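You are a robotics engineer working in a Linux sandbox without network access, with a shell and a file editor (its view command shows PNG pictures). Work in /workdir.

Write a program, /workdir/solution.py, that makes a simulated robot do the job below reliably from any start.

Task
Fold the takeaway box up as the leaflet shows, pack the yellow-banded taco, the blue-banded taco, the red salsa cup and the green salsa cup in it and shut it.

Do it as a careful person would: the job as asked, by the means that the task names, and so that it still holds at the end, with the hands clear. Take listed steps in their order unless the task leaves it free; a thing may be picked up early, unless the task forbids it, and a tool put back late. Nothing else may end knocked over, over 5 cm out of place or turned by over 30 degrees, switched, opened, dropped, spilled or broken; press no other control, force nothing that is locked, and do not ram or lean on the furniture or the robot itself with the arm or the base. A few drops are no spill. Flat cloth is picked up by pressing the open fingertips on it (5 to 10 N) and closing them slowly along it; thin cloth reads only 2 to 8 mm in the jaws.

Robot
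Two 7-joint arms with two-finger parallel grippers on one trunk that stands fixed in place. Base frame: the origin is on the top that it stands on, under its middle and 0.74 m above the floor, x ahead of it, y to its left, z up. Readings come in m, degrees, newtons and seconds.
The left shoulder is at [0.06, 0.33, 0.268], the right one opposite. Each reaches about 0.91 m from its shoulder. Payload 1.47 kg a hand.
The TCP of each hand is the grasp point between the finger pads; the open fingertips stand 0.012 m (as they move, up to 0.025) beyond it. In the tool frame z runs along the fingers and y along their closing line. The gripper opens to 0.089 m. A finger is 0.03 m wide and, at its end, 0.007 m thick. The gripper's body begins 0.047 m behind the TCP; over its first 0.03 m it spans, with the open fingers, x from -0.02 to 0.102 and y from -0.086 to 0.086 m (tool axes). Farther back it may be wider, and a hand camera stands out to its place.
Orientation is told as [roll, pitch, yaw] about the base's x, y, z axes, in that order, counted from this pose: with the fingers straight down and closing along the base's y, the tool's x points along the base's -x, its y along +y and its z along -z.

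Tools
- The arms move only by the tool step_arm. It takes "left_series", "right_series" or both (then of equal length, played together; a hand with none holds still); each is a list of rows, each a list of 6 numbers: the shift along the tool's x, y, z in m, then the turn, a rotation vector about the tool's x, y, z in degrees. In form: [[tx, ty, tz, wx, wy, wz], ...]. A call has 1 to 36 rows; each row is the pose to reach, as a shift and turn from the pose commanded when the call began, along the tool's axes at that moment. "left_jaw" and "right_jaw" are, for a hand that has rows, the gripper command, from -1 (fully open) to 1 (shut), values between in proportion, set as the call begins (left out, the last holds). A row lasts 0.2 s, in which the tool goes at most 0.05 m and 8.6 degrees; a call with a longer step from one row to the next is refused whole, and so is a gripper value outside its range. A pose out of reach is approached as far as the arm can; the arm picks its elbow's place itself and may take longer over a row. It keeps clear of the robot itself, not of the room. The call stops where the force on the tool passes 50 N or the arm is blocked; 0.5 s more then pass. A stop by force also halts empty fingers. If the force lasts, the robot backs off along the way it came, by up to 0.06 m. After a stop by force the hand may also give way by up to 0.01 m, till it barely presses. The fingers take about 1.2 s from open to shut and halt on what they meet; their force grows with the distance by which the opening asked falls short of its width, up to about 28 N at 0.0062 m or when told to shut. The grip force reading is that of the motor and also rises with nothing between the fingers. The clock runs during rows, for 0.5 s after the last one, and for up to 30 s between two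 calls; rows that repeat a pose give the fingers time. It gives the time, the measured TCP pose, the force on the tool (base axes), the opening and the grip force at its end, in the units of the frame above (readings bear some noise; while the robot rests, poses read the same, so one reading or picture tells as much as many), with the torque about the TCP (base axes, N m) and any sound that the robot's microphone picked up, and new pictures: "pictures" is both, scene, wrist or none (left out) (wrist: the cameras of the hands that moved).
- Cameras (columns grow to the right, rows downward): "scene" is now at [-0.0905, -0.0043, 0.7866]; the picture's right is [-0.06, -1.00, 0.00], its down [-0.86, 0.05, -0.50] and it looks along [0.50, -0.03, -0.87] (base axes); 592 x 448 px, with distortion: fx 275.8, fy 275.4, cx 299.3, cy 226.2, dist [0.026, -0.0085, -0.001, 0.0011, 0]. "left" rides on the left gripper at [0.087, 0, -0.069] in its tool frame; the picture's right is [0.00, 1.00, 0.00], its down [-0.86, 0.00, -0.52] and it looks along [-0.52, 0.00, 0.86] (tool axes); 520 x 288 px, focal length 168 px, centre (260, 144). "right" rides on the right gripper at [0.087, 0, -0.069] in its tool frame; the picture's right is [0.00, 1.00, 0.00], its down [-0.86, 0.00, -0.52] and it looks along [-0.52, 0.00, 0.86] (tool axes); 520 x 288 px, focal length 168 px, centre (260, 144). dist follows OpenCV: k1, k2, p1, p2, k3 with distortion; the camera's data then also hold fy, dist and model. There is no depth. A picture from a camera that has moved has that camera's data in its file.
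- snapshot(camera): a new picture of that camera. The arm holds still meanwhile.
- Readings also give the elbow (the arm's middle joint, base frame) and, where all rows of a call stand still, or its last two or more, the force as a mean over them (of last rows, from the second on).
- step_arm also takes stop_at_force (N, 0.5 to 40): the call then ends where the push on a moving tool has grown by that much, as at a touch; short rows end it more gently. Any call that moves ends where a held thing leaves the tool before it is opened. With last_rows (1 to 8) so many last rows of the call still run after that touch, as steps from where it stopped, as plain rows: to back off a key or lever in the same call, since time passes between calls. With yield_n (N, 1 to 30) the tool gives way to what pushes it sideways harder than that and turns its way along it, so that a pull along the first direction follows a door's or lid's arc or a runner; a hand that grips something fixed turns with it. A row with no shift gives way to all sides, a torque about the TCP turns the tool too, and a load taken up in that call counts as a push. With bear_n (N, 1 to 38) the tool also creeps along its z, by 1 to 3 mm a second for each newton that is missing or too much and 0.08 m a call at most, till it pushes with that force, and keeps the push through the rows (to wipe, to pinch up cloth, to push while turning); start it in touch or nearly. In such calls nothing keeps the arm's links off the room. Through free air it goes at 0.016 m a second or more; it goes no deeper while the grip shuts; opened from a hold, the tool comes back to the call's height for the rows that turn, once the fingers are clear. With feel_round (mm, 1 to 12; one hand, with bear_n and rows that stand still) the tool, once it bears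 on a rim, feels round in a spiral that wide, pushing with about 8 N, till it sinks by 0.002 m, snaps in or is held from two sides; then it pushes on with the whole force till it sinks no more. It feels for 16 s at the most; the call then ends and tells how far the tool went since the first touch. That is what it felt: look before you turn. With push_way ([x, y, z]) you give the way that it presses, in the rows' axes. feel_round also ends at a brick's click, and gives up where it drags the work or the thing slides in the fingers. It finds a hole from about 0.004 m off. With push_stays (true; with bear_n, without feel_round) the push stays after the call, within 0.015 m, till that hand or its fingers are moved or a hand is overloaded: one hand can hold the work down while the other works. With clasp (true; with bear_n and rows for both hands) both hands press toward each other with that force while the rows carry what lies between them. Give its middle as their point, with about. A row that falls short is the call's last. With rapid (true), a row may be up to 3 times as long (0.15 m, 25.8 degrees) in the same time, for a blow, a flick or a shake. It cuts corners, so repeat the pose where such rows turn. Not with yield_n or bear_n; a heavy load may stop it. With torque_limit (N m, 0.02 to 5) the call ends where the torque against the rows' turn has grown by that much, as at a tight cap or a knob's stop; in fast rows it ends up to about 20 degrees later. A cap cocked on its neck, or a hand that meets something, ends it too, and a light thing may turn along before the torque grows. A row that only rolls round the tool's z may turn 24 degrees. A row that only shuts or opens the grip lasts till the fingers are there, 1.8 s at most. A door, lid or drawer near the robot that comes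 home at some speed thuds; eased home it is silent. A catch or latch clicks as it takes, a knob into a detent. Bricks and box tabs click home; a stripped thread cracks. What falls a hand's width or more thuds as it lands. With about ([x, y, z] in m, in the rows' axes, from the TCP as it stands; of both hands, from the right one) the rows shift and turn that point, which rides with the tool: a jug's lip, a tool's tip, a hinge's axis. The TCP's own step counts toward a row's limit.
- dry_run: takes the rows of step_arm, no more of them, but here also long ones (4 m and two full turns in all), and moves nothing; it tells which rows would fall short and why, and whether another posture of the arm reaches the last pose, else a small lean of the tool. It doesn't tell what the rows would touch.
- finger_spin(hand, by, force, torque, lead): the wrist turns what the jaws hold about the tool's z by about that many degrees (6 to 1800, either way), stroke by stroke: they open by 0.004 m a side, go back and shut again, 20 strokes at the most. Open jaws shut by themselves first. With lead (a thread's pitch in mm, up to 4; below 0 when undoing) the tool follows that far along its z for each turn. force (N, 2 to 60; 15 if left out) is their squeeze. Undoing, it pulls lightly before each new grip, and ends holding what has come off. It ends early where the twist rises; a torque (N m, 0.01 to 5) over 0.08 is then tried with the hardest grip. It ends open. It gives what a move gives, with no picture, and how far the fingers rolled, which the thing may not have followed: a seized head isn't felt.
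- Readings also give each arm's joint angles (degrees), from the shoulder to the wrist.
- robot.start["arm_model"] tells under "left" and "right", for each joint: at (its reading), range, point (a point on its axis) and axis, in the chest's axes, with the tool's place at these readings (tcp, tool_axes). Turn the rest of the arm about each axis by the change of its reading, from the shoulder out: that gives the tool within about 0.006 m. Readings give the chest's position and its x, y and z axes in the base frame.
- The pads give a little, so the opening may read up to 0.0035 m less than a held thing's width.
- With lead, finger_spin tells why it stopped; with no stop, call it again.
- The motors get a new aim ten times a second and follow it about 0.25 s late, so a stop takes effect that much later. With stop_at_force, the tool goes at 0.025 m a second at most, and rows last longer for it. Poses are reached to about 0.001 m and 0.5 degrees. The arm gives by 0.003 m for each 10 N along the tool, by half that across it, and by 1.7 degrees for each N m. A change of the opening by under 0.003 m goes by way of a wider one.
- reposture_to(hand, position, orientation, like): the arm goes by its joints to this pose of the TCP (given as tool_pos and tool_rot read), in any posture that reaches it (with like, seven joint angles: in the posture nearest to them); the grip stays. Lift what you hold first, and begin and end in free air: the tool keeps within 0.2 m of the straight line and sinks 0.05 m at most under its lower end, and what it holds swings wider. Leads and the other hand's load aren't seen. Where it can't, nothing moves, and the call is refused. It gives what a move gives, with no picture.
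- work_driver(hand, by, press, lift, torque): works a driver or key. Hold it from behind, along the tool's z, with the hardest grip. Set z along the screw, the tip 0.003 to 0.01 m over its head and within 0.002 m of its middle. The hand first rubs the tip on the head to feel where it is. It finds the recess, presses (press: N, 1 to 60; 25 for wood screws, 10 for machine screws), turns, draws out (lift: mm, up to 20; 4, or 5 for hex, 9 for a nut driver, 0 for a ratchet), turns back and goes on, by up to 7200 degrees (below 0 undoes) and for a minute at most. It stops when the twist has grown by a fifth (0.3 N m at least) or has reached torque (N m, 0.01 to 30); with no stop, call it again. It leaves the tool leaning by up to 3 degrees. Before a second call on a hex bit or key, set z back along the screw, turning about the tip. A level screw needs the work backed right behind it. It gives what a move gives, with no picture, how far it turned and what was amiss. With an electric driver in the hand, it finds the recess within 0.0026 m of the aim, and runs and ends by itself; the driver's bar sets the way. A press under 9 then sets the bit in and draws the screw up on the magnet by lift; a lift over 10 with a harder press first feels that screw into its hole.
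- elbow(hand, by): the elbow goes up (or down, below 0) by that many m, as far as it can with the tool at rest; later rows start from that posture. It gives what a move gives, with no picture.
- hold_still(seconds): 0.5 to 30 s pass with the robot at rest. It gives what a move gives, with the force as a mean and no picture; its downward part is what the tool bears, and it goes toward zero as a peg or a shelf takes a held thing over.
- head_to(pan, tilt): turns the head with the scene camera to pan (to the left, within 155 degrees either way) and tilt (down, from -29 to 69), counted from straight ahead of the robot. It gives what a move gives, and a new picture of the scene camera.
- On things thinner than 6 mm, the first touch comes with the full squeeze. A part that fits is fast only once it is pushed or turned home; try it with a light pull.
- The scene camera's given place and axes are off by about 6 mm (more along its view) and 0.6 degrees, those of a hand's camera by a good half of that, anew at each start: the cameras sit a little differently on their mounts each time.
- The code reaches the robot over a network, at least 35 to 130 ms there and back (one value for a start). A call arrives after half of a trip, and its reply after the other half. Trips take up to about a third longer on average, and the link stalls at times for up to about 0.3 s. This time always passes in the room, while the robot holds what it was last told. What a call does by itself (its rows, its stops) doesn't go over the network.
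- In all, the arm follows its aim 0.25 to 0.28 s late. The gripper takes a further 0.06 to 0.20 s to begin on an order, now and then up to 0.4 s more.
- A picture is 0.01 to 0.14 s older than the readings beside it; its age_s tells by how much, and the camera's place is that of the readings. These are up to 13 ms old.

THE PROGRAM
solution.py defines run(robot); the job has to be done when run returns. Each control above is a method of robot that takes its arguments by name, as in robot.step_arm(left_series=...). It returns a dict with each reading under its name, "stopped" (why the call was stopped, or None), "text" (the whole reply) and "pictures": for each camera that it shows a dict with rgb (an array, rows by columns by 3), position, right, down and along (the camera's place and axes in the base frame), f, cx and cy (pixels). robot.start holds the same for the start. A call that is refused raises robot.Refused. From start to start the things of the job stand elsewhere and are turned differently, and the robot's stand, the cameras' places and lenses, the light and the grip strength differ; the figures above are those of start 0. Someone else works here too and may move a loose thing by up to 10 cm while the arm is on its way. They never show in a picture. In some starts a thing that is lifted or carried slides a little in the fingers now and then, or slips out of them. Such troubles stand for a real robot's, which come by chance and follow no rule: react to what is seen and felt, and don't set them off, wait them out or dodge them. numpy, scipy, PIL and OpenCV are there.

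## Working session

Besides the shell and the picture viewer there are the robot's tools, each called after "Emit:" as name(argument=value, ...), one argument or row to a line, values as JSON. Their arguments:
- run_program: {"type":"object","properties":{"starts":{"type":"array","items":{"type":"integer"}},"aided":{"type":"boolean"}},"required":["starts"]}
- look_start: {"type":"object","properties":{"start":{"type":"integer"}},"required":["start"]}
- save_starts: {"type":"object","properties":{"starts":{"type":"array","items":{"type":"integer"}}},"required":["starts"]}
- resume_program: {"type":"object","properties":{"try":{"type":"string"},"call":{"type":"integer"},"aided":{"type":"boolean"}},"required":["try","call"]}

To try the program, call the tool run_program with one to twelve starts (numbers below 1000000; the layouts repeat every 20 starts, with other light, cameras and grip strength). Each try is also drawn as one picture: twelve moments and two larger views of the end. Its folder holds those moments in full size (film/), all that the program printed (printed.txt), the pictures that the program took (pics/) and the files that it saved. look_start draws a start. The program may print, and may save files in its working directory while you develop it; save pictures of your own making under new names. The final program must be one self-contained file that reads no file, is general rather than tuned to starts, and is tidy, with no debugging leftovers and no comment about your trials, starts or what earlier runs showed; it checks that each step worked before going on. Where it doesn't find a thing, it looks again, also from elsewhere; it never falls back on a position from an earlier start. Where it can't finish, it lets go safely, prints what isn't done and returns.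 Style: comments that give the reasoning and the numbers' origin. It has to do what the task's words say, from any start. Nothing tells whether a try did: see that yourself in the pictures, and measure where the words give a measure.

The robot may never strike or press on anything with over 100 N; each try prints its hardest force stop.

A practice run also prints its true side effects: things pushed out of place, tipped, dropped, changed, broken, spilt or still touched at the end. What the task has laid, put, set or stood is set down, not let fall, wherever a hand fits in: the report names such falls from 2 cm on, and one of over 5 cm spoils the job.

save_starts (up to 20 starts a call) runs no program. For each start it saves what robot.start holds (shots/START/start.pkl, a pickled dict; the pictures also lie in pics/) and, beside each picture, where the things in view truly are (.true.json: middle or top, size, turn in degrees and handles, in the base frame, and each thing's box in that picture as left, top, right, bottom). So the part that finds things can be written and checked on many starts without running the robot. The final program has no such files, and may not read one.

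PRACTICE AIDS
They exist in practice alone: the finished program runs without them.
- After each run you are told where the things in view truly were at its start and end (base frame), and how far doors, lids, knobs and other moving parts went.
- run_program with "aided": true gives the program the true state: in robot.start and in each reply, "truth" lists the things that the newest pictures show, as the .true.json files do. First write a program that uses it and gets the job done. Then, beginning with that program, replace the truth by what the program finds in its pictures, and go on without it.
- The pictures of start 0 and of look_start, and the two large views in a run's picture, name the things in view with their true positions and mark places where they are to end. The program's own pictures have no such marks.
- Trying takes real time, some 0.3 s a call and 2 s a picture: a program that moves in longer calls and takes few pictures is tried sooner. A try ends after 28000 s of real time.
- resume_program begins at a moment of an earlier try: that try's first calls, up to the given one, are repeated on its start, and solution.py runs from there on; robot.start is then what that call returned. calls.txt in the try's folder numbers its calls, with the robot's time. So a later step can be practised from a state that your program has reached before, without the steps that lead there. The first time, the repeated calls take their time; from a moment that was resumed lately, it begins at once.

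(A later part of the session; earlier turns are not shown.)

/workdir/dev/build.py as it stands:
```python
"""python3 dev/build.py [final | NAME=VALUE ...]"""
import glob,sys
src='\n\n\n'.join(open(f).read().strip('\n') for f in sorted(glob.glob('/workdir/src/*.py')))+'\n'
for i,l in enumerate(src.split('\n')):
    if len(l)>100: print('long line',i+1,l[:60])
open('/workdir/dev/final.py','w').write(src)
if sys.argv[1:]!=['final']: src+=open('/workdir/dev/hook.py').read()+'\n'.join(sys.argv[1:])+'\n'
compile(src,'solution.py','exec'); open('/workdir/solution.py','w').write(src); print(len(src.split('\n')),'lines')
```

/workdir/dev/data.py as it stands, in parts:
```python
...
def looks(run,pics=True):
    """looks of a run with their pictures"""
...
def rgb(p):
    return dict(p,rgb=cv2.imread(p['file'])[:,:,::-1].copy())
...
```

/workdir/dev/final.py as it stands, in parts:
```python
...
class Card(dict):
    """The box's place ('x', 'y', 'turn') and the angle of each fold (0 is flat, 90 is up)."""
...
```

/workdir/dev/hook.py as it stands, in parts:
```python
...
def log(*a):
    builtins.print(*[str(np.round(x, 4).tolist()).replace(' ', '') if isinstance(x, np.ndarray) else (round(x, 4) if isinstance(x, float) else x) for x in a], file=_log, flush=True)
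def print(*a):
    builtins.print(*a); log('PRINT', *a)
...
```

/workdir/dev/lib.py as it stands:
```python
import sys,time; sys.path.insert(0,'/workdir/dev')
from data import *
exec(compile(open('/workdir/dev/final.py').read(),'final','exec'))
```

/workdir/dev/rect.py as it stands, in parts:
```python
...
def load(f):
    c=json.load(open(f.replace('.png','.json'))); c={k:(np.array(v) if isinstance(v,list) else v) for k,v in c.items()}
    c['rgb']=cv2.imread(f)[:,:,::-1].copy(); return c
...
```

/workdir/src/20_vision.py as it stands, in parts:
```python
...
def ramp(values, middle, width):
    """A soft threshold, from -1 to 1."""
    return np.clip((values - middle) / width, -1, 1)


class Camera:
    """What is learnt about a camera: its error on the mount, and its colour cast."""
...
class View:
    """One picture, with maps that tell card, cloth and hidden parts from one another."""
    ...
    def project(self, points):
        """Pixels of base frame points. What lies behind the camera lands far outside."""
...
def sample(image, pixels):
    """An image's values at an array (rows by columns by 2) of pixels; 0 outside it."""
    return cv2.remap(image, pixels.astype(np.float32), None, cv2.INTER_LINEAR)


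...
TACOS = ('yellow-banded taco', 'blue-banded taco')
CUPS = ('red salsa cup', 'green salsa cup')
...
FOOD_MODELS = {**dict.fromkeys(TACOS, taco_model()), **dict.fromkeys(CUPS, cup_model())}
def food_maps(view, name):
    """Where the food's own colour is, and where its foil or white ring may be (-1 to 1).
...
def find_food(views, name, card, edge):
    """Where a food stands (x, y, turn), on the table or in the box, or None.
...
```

View /tmp/a.png

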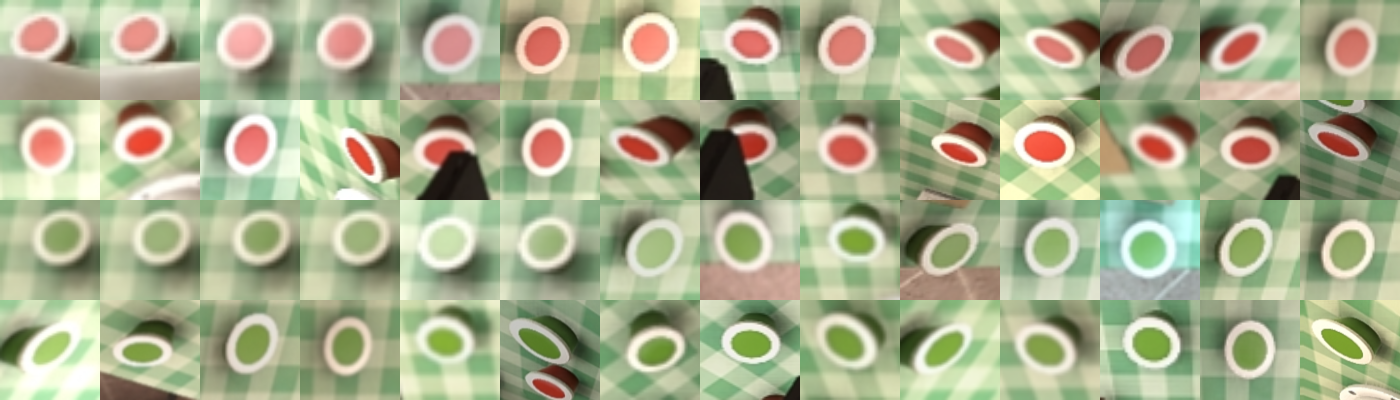

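```bash
cd /workdir; python3 - <<'E'
import sys; sys.path.insert(0,'dev'); from sub import sub
sub('20','''def food_maps(view, name):''','''def food_maps(view, name, deepen):''')
sub('20','''    The limits lie about half way between each colour's ratios and those of card and cloth.
    """
    red, warm = view.red, view.warm
''','''    The limits lie about half way between each colour's ratios and those of card and cloth.
    Glare fades a lid's colour toward that of its white ring; deepen is a factor against that.
    """
    red, warm = view.red * deepen, 0.1 + (view.warm - 0.1) * deepen
''')
sub('20','''    rest = np.minimum(ramp(-warm, -0.33, 0.08), -colour)
    rest = np.minimum(rest, ramp(red + 0.5 * (0.2 - warm), 0.0 if name in TACOS else -0.1, 0.04))
    return colour, rest
''','''    grey = ramp(view.red + 0.5 * (0.2 - view.warm), 0.0 if name in TACOS else -0.1, 0.04)
    return colour, np.minimum.reduce([grey, ramp(-view.warm, -0.33, 0.08), -colour])
''')
sub('20','''    for view in views:
        maps = food_maps(view, name)
''','''    for view, deepen in itertools.product(views, (1, 2.2) if name in CUPS else (1,)):
        maps = food_maps(view, name, deepen)
''')
E
python3 dev/build.py
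cat > /tmp/t4.py <<'E'
exec(open('/workdir/dev/lib.py').read())
import collections
S=collections.Counter(); t0=time.time(); nl=0
for r in sorted(glob.glob('/workdir/runs/07[23]_*')):
    if '14' in r: continue
    last={}
    for l in looks(r):
        T={t['name']:t for t in l['truth']}; last.update(T)
        if not (l['kind'].startswith(('close_in','pack','look_for')) or l['kind'].startswith('review') and (l['t']<200 or len(l['packed'])>=2 and len(l['packed'])<4)): continue
        card=Card(l['card'])
        for k,p in l['pics'].items():
            c=Camera(.004,.4); c.error,c.cast=l['cams'][k]; v=View(c,rgb(p)); nl+=1
            for n in CUPS:
                q=find_food([v],n,card,l['edge']); t=last.get(n)
                if q is None: S[n[:3],l['kind'][:5],'none']+=1; continue
                e=np.linalg.norm(q[:2]-t['centre'][:2])*1000
                S[n[:3],l['kind'][:5],'ok' if e<4 else 'near' if e<10 else 'BAD']+=1
                if e>=10: print(r[-10:],l['kind'],p['file'][-14:],n[:3],np.round(q,3),t['centre'],t['tilt'],n in T)
print(sorted(S.items()),(time.time()-t0)/nl)
E
python3 /tmp/t4.py
```

```text
1966 lines
72_start17 review:6 /080_scene.png gre [ 0.376 -0.352  0.   ] [0.215, 0.402, 0.015] 0 True
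72_start17 review:6 /109_scene.png gre [ 0.376 -0.352  0.   ] [0.215, 0.402, 0.015] 0 True
072_start6 review:6 /060_scene.png gre [-0.01 -0.36  0.  ] [0.2, 0.218, 0.015] 0 True
072_start6 review:6 /062_right.png gre [ 0.311 -0.099  0.   ] [0.2, 0.218, 0.015] 0 True
072_start6 review:6 /076_scene.png gre [0.038 0.125 0.   ] [0.2, 0.218, 0.015] 0 True
072_start6 review:6 /103_scene.png gre [-0.009 -0.361  0.   ] [0.2, 0.218, 0.015] 0 True
073_start0 review:6 /065_right.png gre [0.396 0.175 0.   ] [0.306, 0.318, 0.015] 0 True
73_start10 review:6 /062_scene.png gre [-0.103 -0.207  0.   ] [0.244, 0.399, 0.015] 0 True
73_start10 review:6 /064_right.png gre [ 0.055 -0.084  0.   ] [0.244, 0.399, 0.015] 0 True
73_start10 review:6 /078_scene.png gre [-0.103 -0.207  0.   ] [0.244, 0.399, 0.015] 0 True
73_start10 review:6 s/079_left.png gre [0.412 0.233 0.   ] [0.244, 0.399, 0.015] 0 True
73_start10 review:6 /080_right.png gre [ 0.156 -0.259  0.   ] [0.244, 0.399, 0.015] 0 True
73_start11 review:6 /056_scene.png gre [-0.01  -0.399  0.   ] [0.203, 0.212, 0.015] 0 True
73_start11 review:6 /058_right.png gre [ 0.093 -0.405  0.   ] [0.203, 0.212, 0.015] 0 True
73_start11 review:6 /098_scene.png gre [-0.011 -0.357  0.   ] [0.203, 0.212, 0.015] 0 True
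73_start11 review:6 /100_right.png gre [ 0.094 -0.405  0.   ] [0.203, 0.212, 0.015] 0 True
73_start11 review:6 /468_scene.png gre [-0.104  0.369  0.   ] [0.203, 0.212, 0.015] 0 True
73_start11 review:6 /470_right.png gre [ 0.143 -0.259  0.   ] [0.203, 0.212, 0.015] 0 True
73_start11 review:6 /482_scene.png gre [-0.104  0.369  0.   ] [0.203, 0.212, 0.015] 0 True
73_start11 review:6 /484_right.png gre [ 0.053 -0.261  0.   ] [0.203, 0.212, 0.015] 0 True
73_start11 review:6 /504_scene.png gre [-0.105  0.369  0.   ] [0.202, 0.208, 0.015] 0 True
73_start11 review:6 /506_right.png gre [ 0.143 -0.26   0.   ] [0.202, 0.208, 0.015] 0 True
73_start11 look_for:6 s/509_left.png red [0.254 0.282 0.   ] [0.244, 0.266, 0.02] 77 True
73_start11 look_for:6 /510_scene.png gre [-0.104  0.369  0.   ] [0.202, 0.208, 0.015] 0 True
73_start11 review:6 /517_scene.png gre [-0.104  0.369  0.   ] [0.202, 0.208, 0.015] 0 True
73_start11 review:6 /519_right.png gre [ 0.053 -0.261  0.   ] [0.202, 0.208, 0.015] 0 True
73_start11 review:6 /530_scene.png gre [-0.104  0.368  0.   ] [0.202, 0.208, 0.015] 0 True
73_start11 review:6 /543_scene.png gre [-0.104  0.368  0.   ] [0.202, 0.208, 0.015] 0 True
73_start11 review:6 /545_right.png gre [ 0.054 -0.261  0.   ] [0.202, 0.208, 0.015] 0 True
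73_start12 review:6 /068_right.png red [0.35  0.238 0.   ] [0.341, 0.288, 0.015] 0 True
73_start12 review:6 /068_right.png gre [ 0.396 -0.08   0.   ] [0.27, 0.352, 0.015] 0 True
73_start19 review:6 /060_scene.png gre [ 0.137 -0.305  0.   ] [0.213, 0.369, 0.015] 0 True
73_start19 review:6 s/061_left.png gre [0.27  0.267 0.   ] [0.213, 0.369, 0.015] 0 True
73_start19 review:6 /062_right.png gre [ 0.182 -0.315  0.   ] [0.213, 0.369, 0.015] 0 True
73_start19 review:6 /006_scene.png gre [ 0.137 -0.305  0.   ] [0.213, 0.369, 0.015] 0 True
73_start19 review:6 /078_right.png gre [ 0.192 -0.305  0.   ] [0.213, 0.369, 0.015] 0 True
73_start19 review:6 /426_scene.png gre [-0.007 -0.161  0.   ] [0.213, 0.369, 0.015] 0 True
73_start19 review:6 s/427_left.png gre [0.249 0.347 0.   ] [0.213, 0.369, 0.015] 0 True
73_start19 review:6 /428_right.png gre [ 0.107 -0.394  0.   ] [0.213, 0.369, 0.015] 0 True
73_start19 review:6 /440_scene.png gre [0.232 0.03  0.   ] [0.213, 0.369, 0.015] 0 True
73_start19 review:6 s/441_left.png gre [0.405 0.141 0.   ] [0.213, 0.369, 0.015] 0 True
73_start19 review:6 /442_right.png gre [ 0.107 -0.396  0.   ] [0.213, 0.369, 0.015] 0 True
73_start19 review:6 /462_scene.png gre [-0.007 -0.161  0.   ] [0.213, 0.369, 0.015] 0 True
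73_start19 review:6 s/463_left.png gre [0.145 0.184 0.   ] [0.213, 0.369, 0.015] 0 True
73_start19 review:6 /464_right.png gre [ 0.108 -0.395  0.   ] [0.213, 0.369, 0.015] 0 True
73_start19 review:6 /489_scene.png gre [-0.007 -0.161  0.   ] [0.213, 0.369, 0.015] 0 True
73_start19 review:6 s/490_left.png gre [0.406 0.141 0.   ] [0.213, 0.369, 0.015] 0 True
73_start19 review:6 /491_right.png gre [ 0.108 -0.394  0.   ] [0.213, 0.369, 0.015] 0 True
073_start2 review:6 /064_scene.png gre [ 0.372 -0.303  0.   ] [0.19, 0.233, 0.015] 0 True
073_start2 review:6 /415_right.png gre [0.405 0.121 0.   ] [0.19, 0.233, 0.015] 0 True
073_start2 review:6 /427_scene.png gre [ 0.37  -0.115  0.   ] [0.19, 0.233, 0.015] 0 True
073_start2 review:6 /429_right.png gre [0.404 0.121 0.   ] [0.19, 0.233, 0.015] 0 True
073_start5 review:6 /063_right.png gre [0.397 0.048 0.   ] [0.314, 0.476, 0.015] 0 True
073_start5 review:6 /405_scene.png gre [0.134 0.223 0.   ] [0.314, 0.476, 0.015] 0 True
073_start5 review:6 s/406_left.png gre [0.232 0.109 0.   ] [0.314, 0.476, 0.015] 0 True
073_start5 review:6 /407_right.png gre [0.404 0.172 0.   ] [0.314, 0.476, 0.015] 0 True
073_start5 review:6 /419_scene.png gre [0.135 0.27  0.   ] [0.314, 0.476, 0.015] 0 True
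073_start5 review:6 s/420_left.png gre [0.231 0.109 0.   ] [0.314, 0.476, 0.015] 0 True
073_start5 review:6 /411_scene.png red [0.277 0.364 0.   ] [0.31, 0.073, 0.018] 0 True
073_start5 review:6 /411_scene.png gre [ 0.369 -0.112  0.   ] [0.314, 0.476, 0.015] 0 True
073_start5 review:6 s/449_left.png gre [0.232 0.11  0.   ] [0.314, 0.476, 0.015] 0 True
073_start5 review:6 s/461_left.png gre [0.231 0.11  0.   ] [0.314, 0.476, 0.015] 0 True
073_start5 review:6 s/476_left.png gre [0.232 0.109 0.   ] [0.314, 0.476, 0.015] 0 True
073_start5 review:6 s/491_left.png gre [0.232 0.11  0.   ] [0.314, 0.476, 0.015] 0 True
073_start5 review:6 s/506_left.png gre [0.231 0.109 0.   ] [0.314, 0.476, 0.015] 0 True
073_start6 review:6 /061_right.png gre [ 0.312 -0.1    0.   ] [0.2, 0.218, 0.015] 0 True
073_start7 review:6 /062_scene.png gre [-0.104  0.317  0.   ] [0.202, 0.375, 0.015] 0 True
073_start7 review:6 /064_right.png gre [ 0.397 -0.124  0.   ] [0.202, 0.375, 0.015] 0 True
073_start7 review:6 /078_scene.png gre [ 0.371 -0.302  0.   ] [0.202, 0.375, 0.015] 0 True
073_start7 review:6 s/079_left.png gre [0.41  0.233 0.   ] [0.202, 0.375, 0.015] 0 True
073_start7 review:6 /080_right.png gre [0.279 0.085 0.   ] [0.202, 0.375, 0.015] 0 True
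073_start7 review:6 /417_scene.png gre [ 0.37  -0.303  0.   ] [0.202, 0.375, 0.015] 0 True
073_start7 review:6 /419_right.png gre [0.404 0.127 0.   ] [0.202, 0.375, 0.015] 0 True
073_start7 review:6 /431_scene.png gre [ 0.371 -0.11   0.   ] [0.202, 0.375, 0.015] 0 True
073_start7 review:6 /433_right.png gre [0.404 0.127 0.   ] [0.202, 0.375, 0.015] 0 True
073_start7 review:6 /458_scene.png gre [ 0.371 -0.111  0.   ] [0.202, 0.375, 0.015] 0 True
073_start7 review:6 /460_right.png gre [0.404 0.17  0.   ] [0.202, 0.375, 0.015] 0 True
073_start8 review:6 /068_right.png gre [0.395 0.095 0.   ] [0.2, 0.377, 0.015] 0 True
073_start8 review:6 /085_scene.png gre [0.132 0.13  0.   ] [0.2, 0.377, 0.015] 0 True
073_start8 review:6 /401_scene.png gre [0.37  0.128 0.   ] [0.2, 0.377, 0.015] 0 True
073_start8 review:6 /415_scene.png gre [0.37  0.128 0.   ] [0.2, 0.377, 0.015] 0 True
073_start8 review:6 s/416_left.png gre [0.148 0.376 0.   ] [0.2, 0.377, 0.015] 0 True
073_start9 review:6 s/061_left.png gre [0.225 0.279 0.   ] [0.327, 0.348, 0.015] 0 True
073_start9 review:6 /062_right.png gre [ 0.397 -0.128  0.   ] [0.327, 0.348, 0.015] 0 True
[(('gre', 'look_', 'BAD'), 1), (('gre', 'look_', 'ok'), 7), (('gre', 'revie', 'BAD'), 80), (('gre', 'revie', 'none'), 40), (('gre', 'revie', 'ok'), 63), (('red', 'look_', 'BAD'), 1), (('red', 'look_', 'none'), 3), (('red', 'look_', 'ok'), 4), (('red', 'revie', 'BAD'), 2), (('red', 'revie', 'near'), 6), (('red', 'revie', 'none'), 74), (('red', 'revie', 'ok'), 101)] 0.7504986056482604
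```

```bash
cd /workdir; cat > /tmp/t4.py <<'E'
exec(open('/workdir/dev/lib.py').read())
rows=[]; mf=match_food
def match_food(view,name,maps,clear,place,h):
    p,s=mf(view,name,maps,clear,place,h)
    t=last.get(name)
    if t and t['tilt']<5:
        pts,_,col=FOOD_MODELS[name]; r=np.linalg.norm(pts[:,:2],axis=1); px=view.project(pts+[p[0],p[1],h])
        B=sample(np.log(view.rgb[...,2]+3),px[None])[0]; ring=(r>.017)&(r<.0205); disc=r<.012
        rows.append([np.linalg.norm(p[:2]-t['centre'][:2])*1000,*s,np.corrcoef(B[ring|disc],ring[ring|disc])[0,1],np.ptp(px,axis=0).min(),cur, name==CUPS[1]])
    return p,s
fm=food_maps
def food_maps(v,n,d):
    global cur; cur=d; return fm(v,n,d)
for r in sorted(glob.glob('/workdir/runs/07[23]_*')):
    if '14' in r: continue
    last={}
    for i,l in enumerate(looks(r)):
        T={t['name']:t for t in l['truth']}; last.update(T)
        if not ('sight' in l['kind'] and len(l['packed'])>=2 and len(l['packed'])<4 or l['kind'].startswith('review') and (l['t']<90 or len(l['packed'])==3)): continue
        card=Card(l['card'])
        for k,p in l['pics'].items():
            c=Camera(.004,.4); c.error,c.cast=l['cams'][k]; v=View(c,rgb(p))
            for n in CUPS: find_food([v],n,card,l['edge'])
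A=np.nan_to_num(np.array(rows)); np.save('/tmp/A.npy',A)
for d in (1,2.2):
    for nm,m in (('true',A[:,0]<5),('false',A[:,0]>25)):
        Z=A[m&(A[:,5]==d)&(A[:,1]>.35)&(A[:,2]>.15)]
        print(d,nm,len(Z),*[f'\n   {q} {np.round(np.percentile(Z[:,i],[0,5,20,50,80,95,99,100]),2)}' for i,q in ((1,'disc'),(2,'ring'),(3,'ncc'),(4,'px'))] if len(Z) else '')
E
python3 /tmp/t4.py
```

```text
1 true 105 
   disc [0.47 0.63 0.78 0.9  0.99 1.   1.   1.  ] 
   ring [0.67 0.75 0.83 0.87 0.91 0.92 0.94 0.95] 
   ncc [-0.03  0.35  0.98  0.99  1.    1.    1.    1.  ] 
   px [ 10.24  10.45  14.29  31.98  37.21  66.8   94.83 134.93]
1 false 1 
   disc [0.66 0.66 0.66 0.66 0.66 0.66 0.66 0.66] 
   ring [0.95 0.95 0.95 0.95 0.95 0.95 0.95 0.95] 
   ncc [0.99 0.99 0.99 0.99 0.99 0.99 0.99 0.99] 
   px [11.58 11.58 11.58 11.58 11.58 11.58 11.58 11.58]
2.2 true 115 
   disc [0.37 0.74 0.96 0.99 1.   1.   1.   1.  ] 
   ring [0.27 0.34 0.51 0.74 0.87 0.91 0.92 0.92] 
   ncc [-0.03  0.62  0.98  0.99  1.    1.    1.    1.  ] 
   px [ 10.3   10.51  14.16  32.13  37.34  63.7   93.89 135.93]
2.2 false 252 
   disc [0.35 0.36 0.41 0.52 0.65 0.75 0.81 0.98] 
   ring [0.15 0.16 0.2  0.28 0.38 0.5  0.61 0.71] 
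   ncc [-0.33 -0.14  0.12  0.85  0.93  0.95  0.98  0.99] 
   px [  9.74  10.42  12.68  19.53  39.06  71.27  89.71 143.57]
```

```bash
cd /workdir; python3 - <<'E'
import sys; sys.path.insert(0,'dev'); from sub import sub
sub('20','''def find_food(views, name, card, edge):''','''def find_food(views, name, card, edge, expected=None):''')
sub('20','''The good match seen from nearest wins.
    """
    best, best_rank = None, 0.0
    for view, deepen in itertools.product(views, (1, 2.2) if name in CUPS else (1,)):
''','''The good match seen from nearest wins.
    A lid that glare has faded looks much like the cloth, so it counts only where it is expected.
    """
    best, best_rank = None, 0.0
    passes = (1, 2.2) if name in CUPS and expected is not None else (1,)
    for view, deepen in itertools.product(views, passes):
''')
sub('20','''                continue
            clear = 1''','''                continue
            if deepen > 1 and np.linalg.norm((point - expected)[:2]) > 0.02:
                continue
            clear = 1''')
sub('20','''            if scores[0] > 0.35 and scores[1] > 0.15 and rank > best_rank:''','''            if (scores > deepen * np.array([0.35, 0.15])).all() and rank > best_rank:''')
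E
python3 dev/build.py
cat > /tmp/t4.py <<'E'
exec(open('/workdir/dev/lib.py').read())
for r in sorted(glob.glob('/workdir/runs/07[23]_*')):
    if '14' in r: continue
    last={}; o=[]
    for i,l in enumerate(looks(r)):
        T={t['name']:t for t in l['truth']}; last.update(T)
        if not ('sight' in l['kind'] and 2<=len(l['packed'])<4): continue
        n=CUPS[len(l['packed'])-2]; card=Card(l['card']); t=last[n]
        for k,p in l['pics'].items():
            c=Camera(.004,.4); c.error,c.cast=l['cams'][k]; v=View(c,rgb(p))
            f=lambda q: '-' if q is None else f"{np.linalg.norm(q[:2]-t['centre'][:2])*1000:.0f}"
            o.append(f(find_food([v],n,card,l['edge']))+'/'+f(find_food([v],n,card,l['edge'],np.array(t['centre'])+.005)))
    print(r[-10:],*o)
E
python3 /tmp/t4.py
```

```text
1970 lines
72_start17 1/1 1/1 0/0 1/1 1/1 1/1 1/1
072_start6
073_start0 -/- 1/1 2/2 1/1 1/1 2/2 1/1
73_start10
73_start11 -/- 1/1 2/2 -/- 17/17 -/- 16/16 -/-
73_start12
73_start19 2/2 2/2 2/2 2/2 2/2 2/2 2/2 1/1 2/2 1/1
073_start2 -/- 1/1 2/2 1/1 0/0 1/1 1/1
073_start5 -/- 0/0 1/1 1/1 0/0 -/1 1/1 -/1 0/1 -/1 1/1 -/1
073_start6
073_start7 -/- 1/1 1/1 1/1 1/1 1/1 0/0
073_start8 -/- 1/1 1/1 1/1 1/1 1/1 1/1
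073_start9
```

```bash
cd /workdir; cat runs/078_start3/log.txt | cut -c1-330 | head -24; python3 - <<'E'
import pickle,numpy as np
for s in list(range(20))+[100,101,102]:
    st=pickle.load(open(f'/workdir/shots/{s}/start.pkl','rb')); print(s,np.round(st['left_joint angles']).astype(int),np.round(st['right_joint angles']).astype(int))
print([ (j['range']) for j in st['arm_model']['left']['joints']] if 'joints' in st['arm_model']['left'] else st['arm_model']['left'])
E
grep -n "class Kin" -A42 dev/old2/base.py | head -70
```

```text
  stand_by:3T t7 R[150,-280,247] e[0,0,-1] F[0,0,0] w88.8 g0 
  stand_by:3T t15 L[150,280,248] e[0,0,0] F[0,0,0] w88.8 g0 
  stand_by:3T t20 L[60,150,180] e[0,0,0] F[0,0,0] w88.8 g0 
  stand_by:3T t23 R[60,-150,179] e[0,0,-1] F[0,0,0] w88.8 g0 
  stand_by:3T t25 L[59,230,180] e[-1,0,0] F[0,1,0] w88.8 g0 
  stand_by:3T t26 R[60,-230,180] e[0,0,0] F[0,0,0] w88.8 g0 
0 [  56  -40  -38  132  -24   82 -151] [ -12   16   44   97  -12   72 -146]
1 [  78  -51  -46  132  -34   89 -134] [  36   -9    4  109    1   80 -140]
2 [  40   -8    1  115    0   73 -139] [  72  -35  -58  126  -30   76 -153]
3 [  75   67 -116  112   59  103  134] [  41  -13   -2  117    0   76 -141]
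4 [-51 -17  28 118   8  77 155] [  29    3    7  109    0   68 -144]
5 [-54 -35  41 130  23  78 157] [  21    4   15  109   -1   67 -143]
6 [  31   13   12   91   -3   76 -136] [-83 -15  -2 114  -1  81  94]
7 [  52  -40  -30  128  -19   89 -151] [  54  -10  -25  117   -4   72 -149]
8 [-43 -13  24 123   6  69 158] [  28    2    6  114    0   64 -146]
9 [  33  -33  -17  130   -9   82 -160] [  32   -6   -3  116    0   70 -150]
10 [  76  -22  -57  126  -20   68 -151] [  28   -2    4  112    0   71 -148]
11 [  31   18   11   89   -4   74 -138] [-85 -15  -4 120  -1  75  92]
12 [  38  -20  -15  122   -5   77 -155] [  83  -19  -52  124  -16   69 -141]
13 [  81  -45  -47  128  -31   87 -134] [  30   -4    0  113    0   71 -150]
14 [  66  -40  -46  134  -28   78 -146] [  38   -7    3  114    0   73 -139]
15 [  15   25   24   86  -10   72 -139] [-83 -15   0 121   0  74  96]
16 [-84 -22  58 116  19  77 148] [  26    8   13  102   -2   70 -140]
17 [  76  -18  -66  123  -18   66 -161] [  47   -9  -18  117   -3   71 -150]
18 [-80 -15  -2 115  -1  80  98] [  32   11   10   99   -2   70 -138]
19 [  44  -15   -7  122   -2   73 -142] [  70  -35  -55  127  -29   76 -153]
100 [  70  -32  -60  118  -28   80 -161] [  26   -5    4  115    0   69 -150]
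101 [-50 -19  29 126  10  72 155] [  36  -10    4  110    1   80 -141]
102 [  23    4   13  109   -1   67 -143] [  70  -44  -56  132  -35   78 -148]
{'at': [23.04, 4.46, 13.37, 108.97, -1.13, 66.7, -143.19], 'range': [[-175.0, 175.0], [-116.0, 118.0], [-175.0, 175.0], [-3.0, 181.0], [-175.0, 175.0], [-95.0, 178.0], [-175.0, 175.0]], 'point': [[0.06, 0.33, 0.0], [0.06, 0.33, 0.0], [0.081, 0.3211, 0.2921], [0.1231, 0.29, 0.2882], [0.4003, 0.0843, 0.2239], [0.4003, 0.0843, 0.2239], [0.4612, 0.0388, 0.1269]], 'axis': [[0.0, 0.0, -1.0], [0.3914, 0.9202, 0.0], [-0.0715, 0.0304, -0.997], [0.593, 0.805, -0.018], [-0.7352, 0.5504, 0.3956], [0.5993, 0.8005, 0.0001], [-0.0001, 0.0, 1.0]], 'slides': [False, False, False, False, False, False, False], 'tcp': [0.4612, 0.0388, -0.0229], 'tool_axes': [[-1.0, 0.0001, -0.0001], [0.0001, 1.0, 0.0], [0.0001, 0.0, -1.0]]}
111:class Kin:
112-    def __init__(s, start, h):
113-        m=start['arm_model'][h]; C=np.array(start['chest axes']).T; c=np.array(start['chest position'])
114-        s.at=np.radians(m['at']); s.lo,s.hi=np.radians(m['range']).T
115-        s.pt=np.array(m['point'])@C.T+c; s.ax=np.array([unit(C@a) for a in m['axis']])
116-        s.tcp=C@m['tcp']+c; s.Rt=Rot.from_matrix(C@np.array(m['tool_axes']).T).as_matrix()
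117-    def fk(s,q):
118-        R=np.eye(3); t=np.zeros(3); pts=[]; axs=[]
119-        steps=Rot.from_rotvec(s.ax*(q-s.at)[:,None]).as_matrix()
120-        for p,a,S in zip(s.pt,s.ax,steps):
121-            pts.append(R@p+t); axs.append(R@a); t=t+R@(p-S@p); R=R@S
122-        return R@s.tcp+t,R@s.Rt,np.array(pts),np.array(axs)
123-    def track(s,q,pose,pull=None,n=60):
124-        q=q.copy()
125-        for i in range(n):
126-            p,R,pts,axs=s.fk(q)
127-            e=np.r_[pose[0]-p,.3*Rot.from_matrix(pose[1]@R.T).as_rotvec()]
128-            J=np.vstack([np.cross(axs,p-pts).T,.3*axs.T]); Ji=J.T@np.linalg.inv(J@J.T+1e-5*np.eye(6))
129-            d=Ji@e
130-            if pull is not None: d=d+.5*(np.eye(7)-Ji@J)@(pull-q)*np.array([1,1,1,1,1,1,1])
131-            m=np.abs(d).max(); q+=d*min(1,.2/max(m,1e-9))
132-            if m<1e-4: break
133-        return q
```

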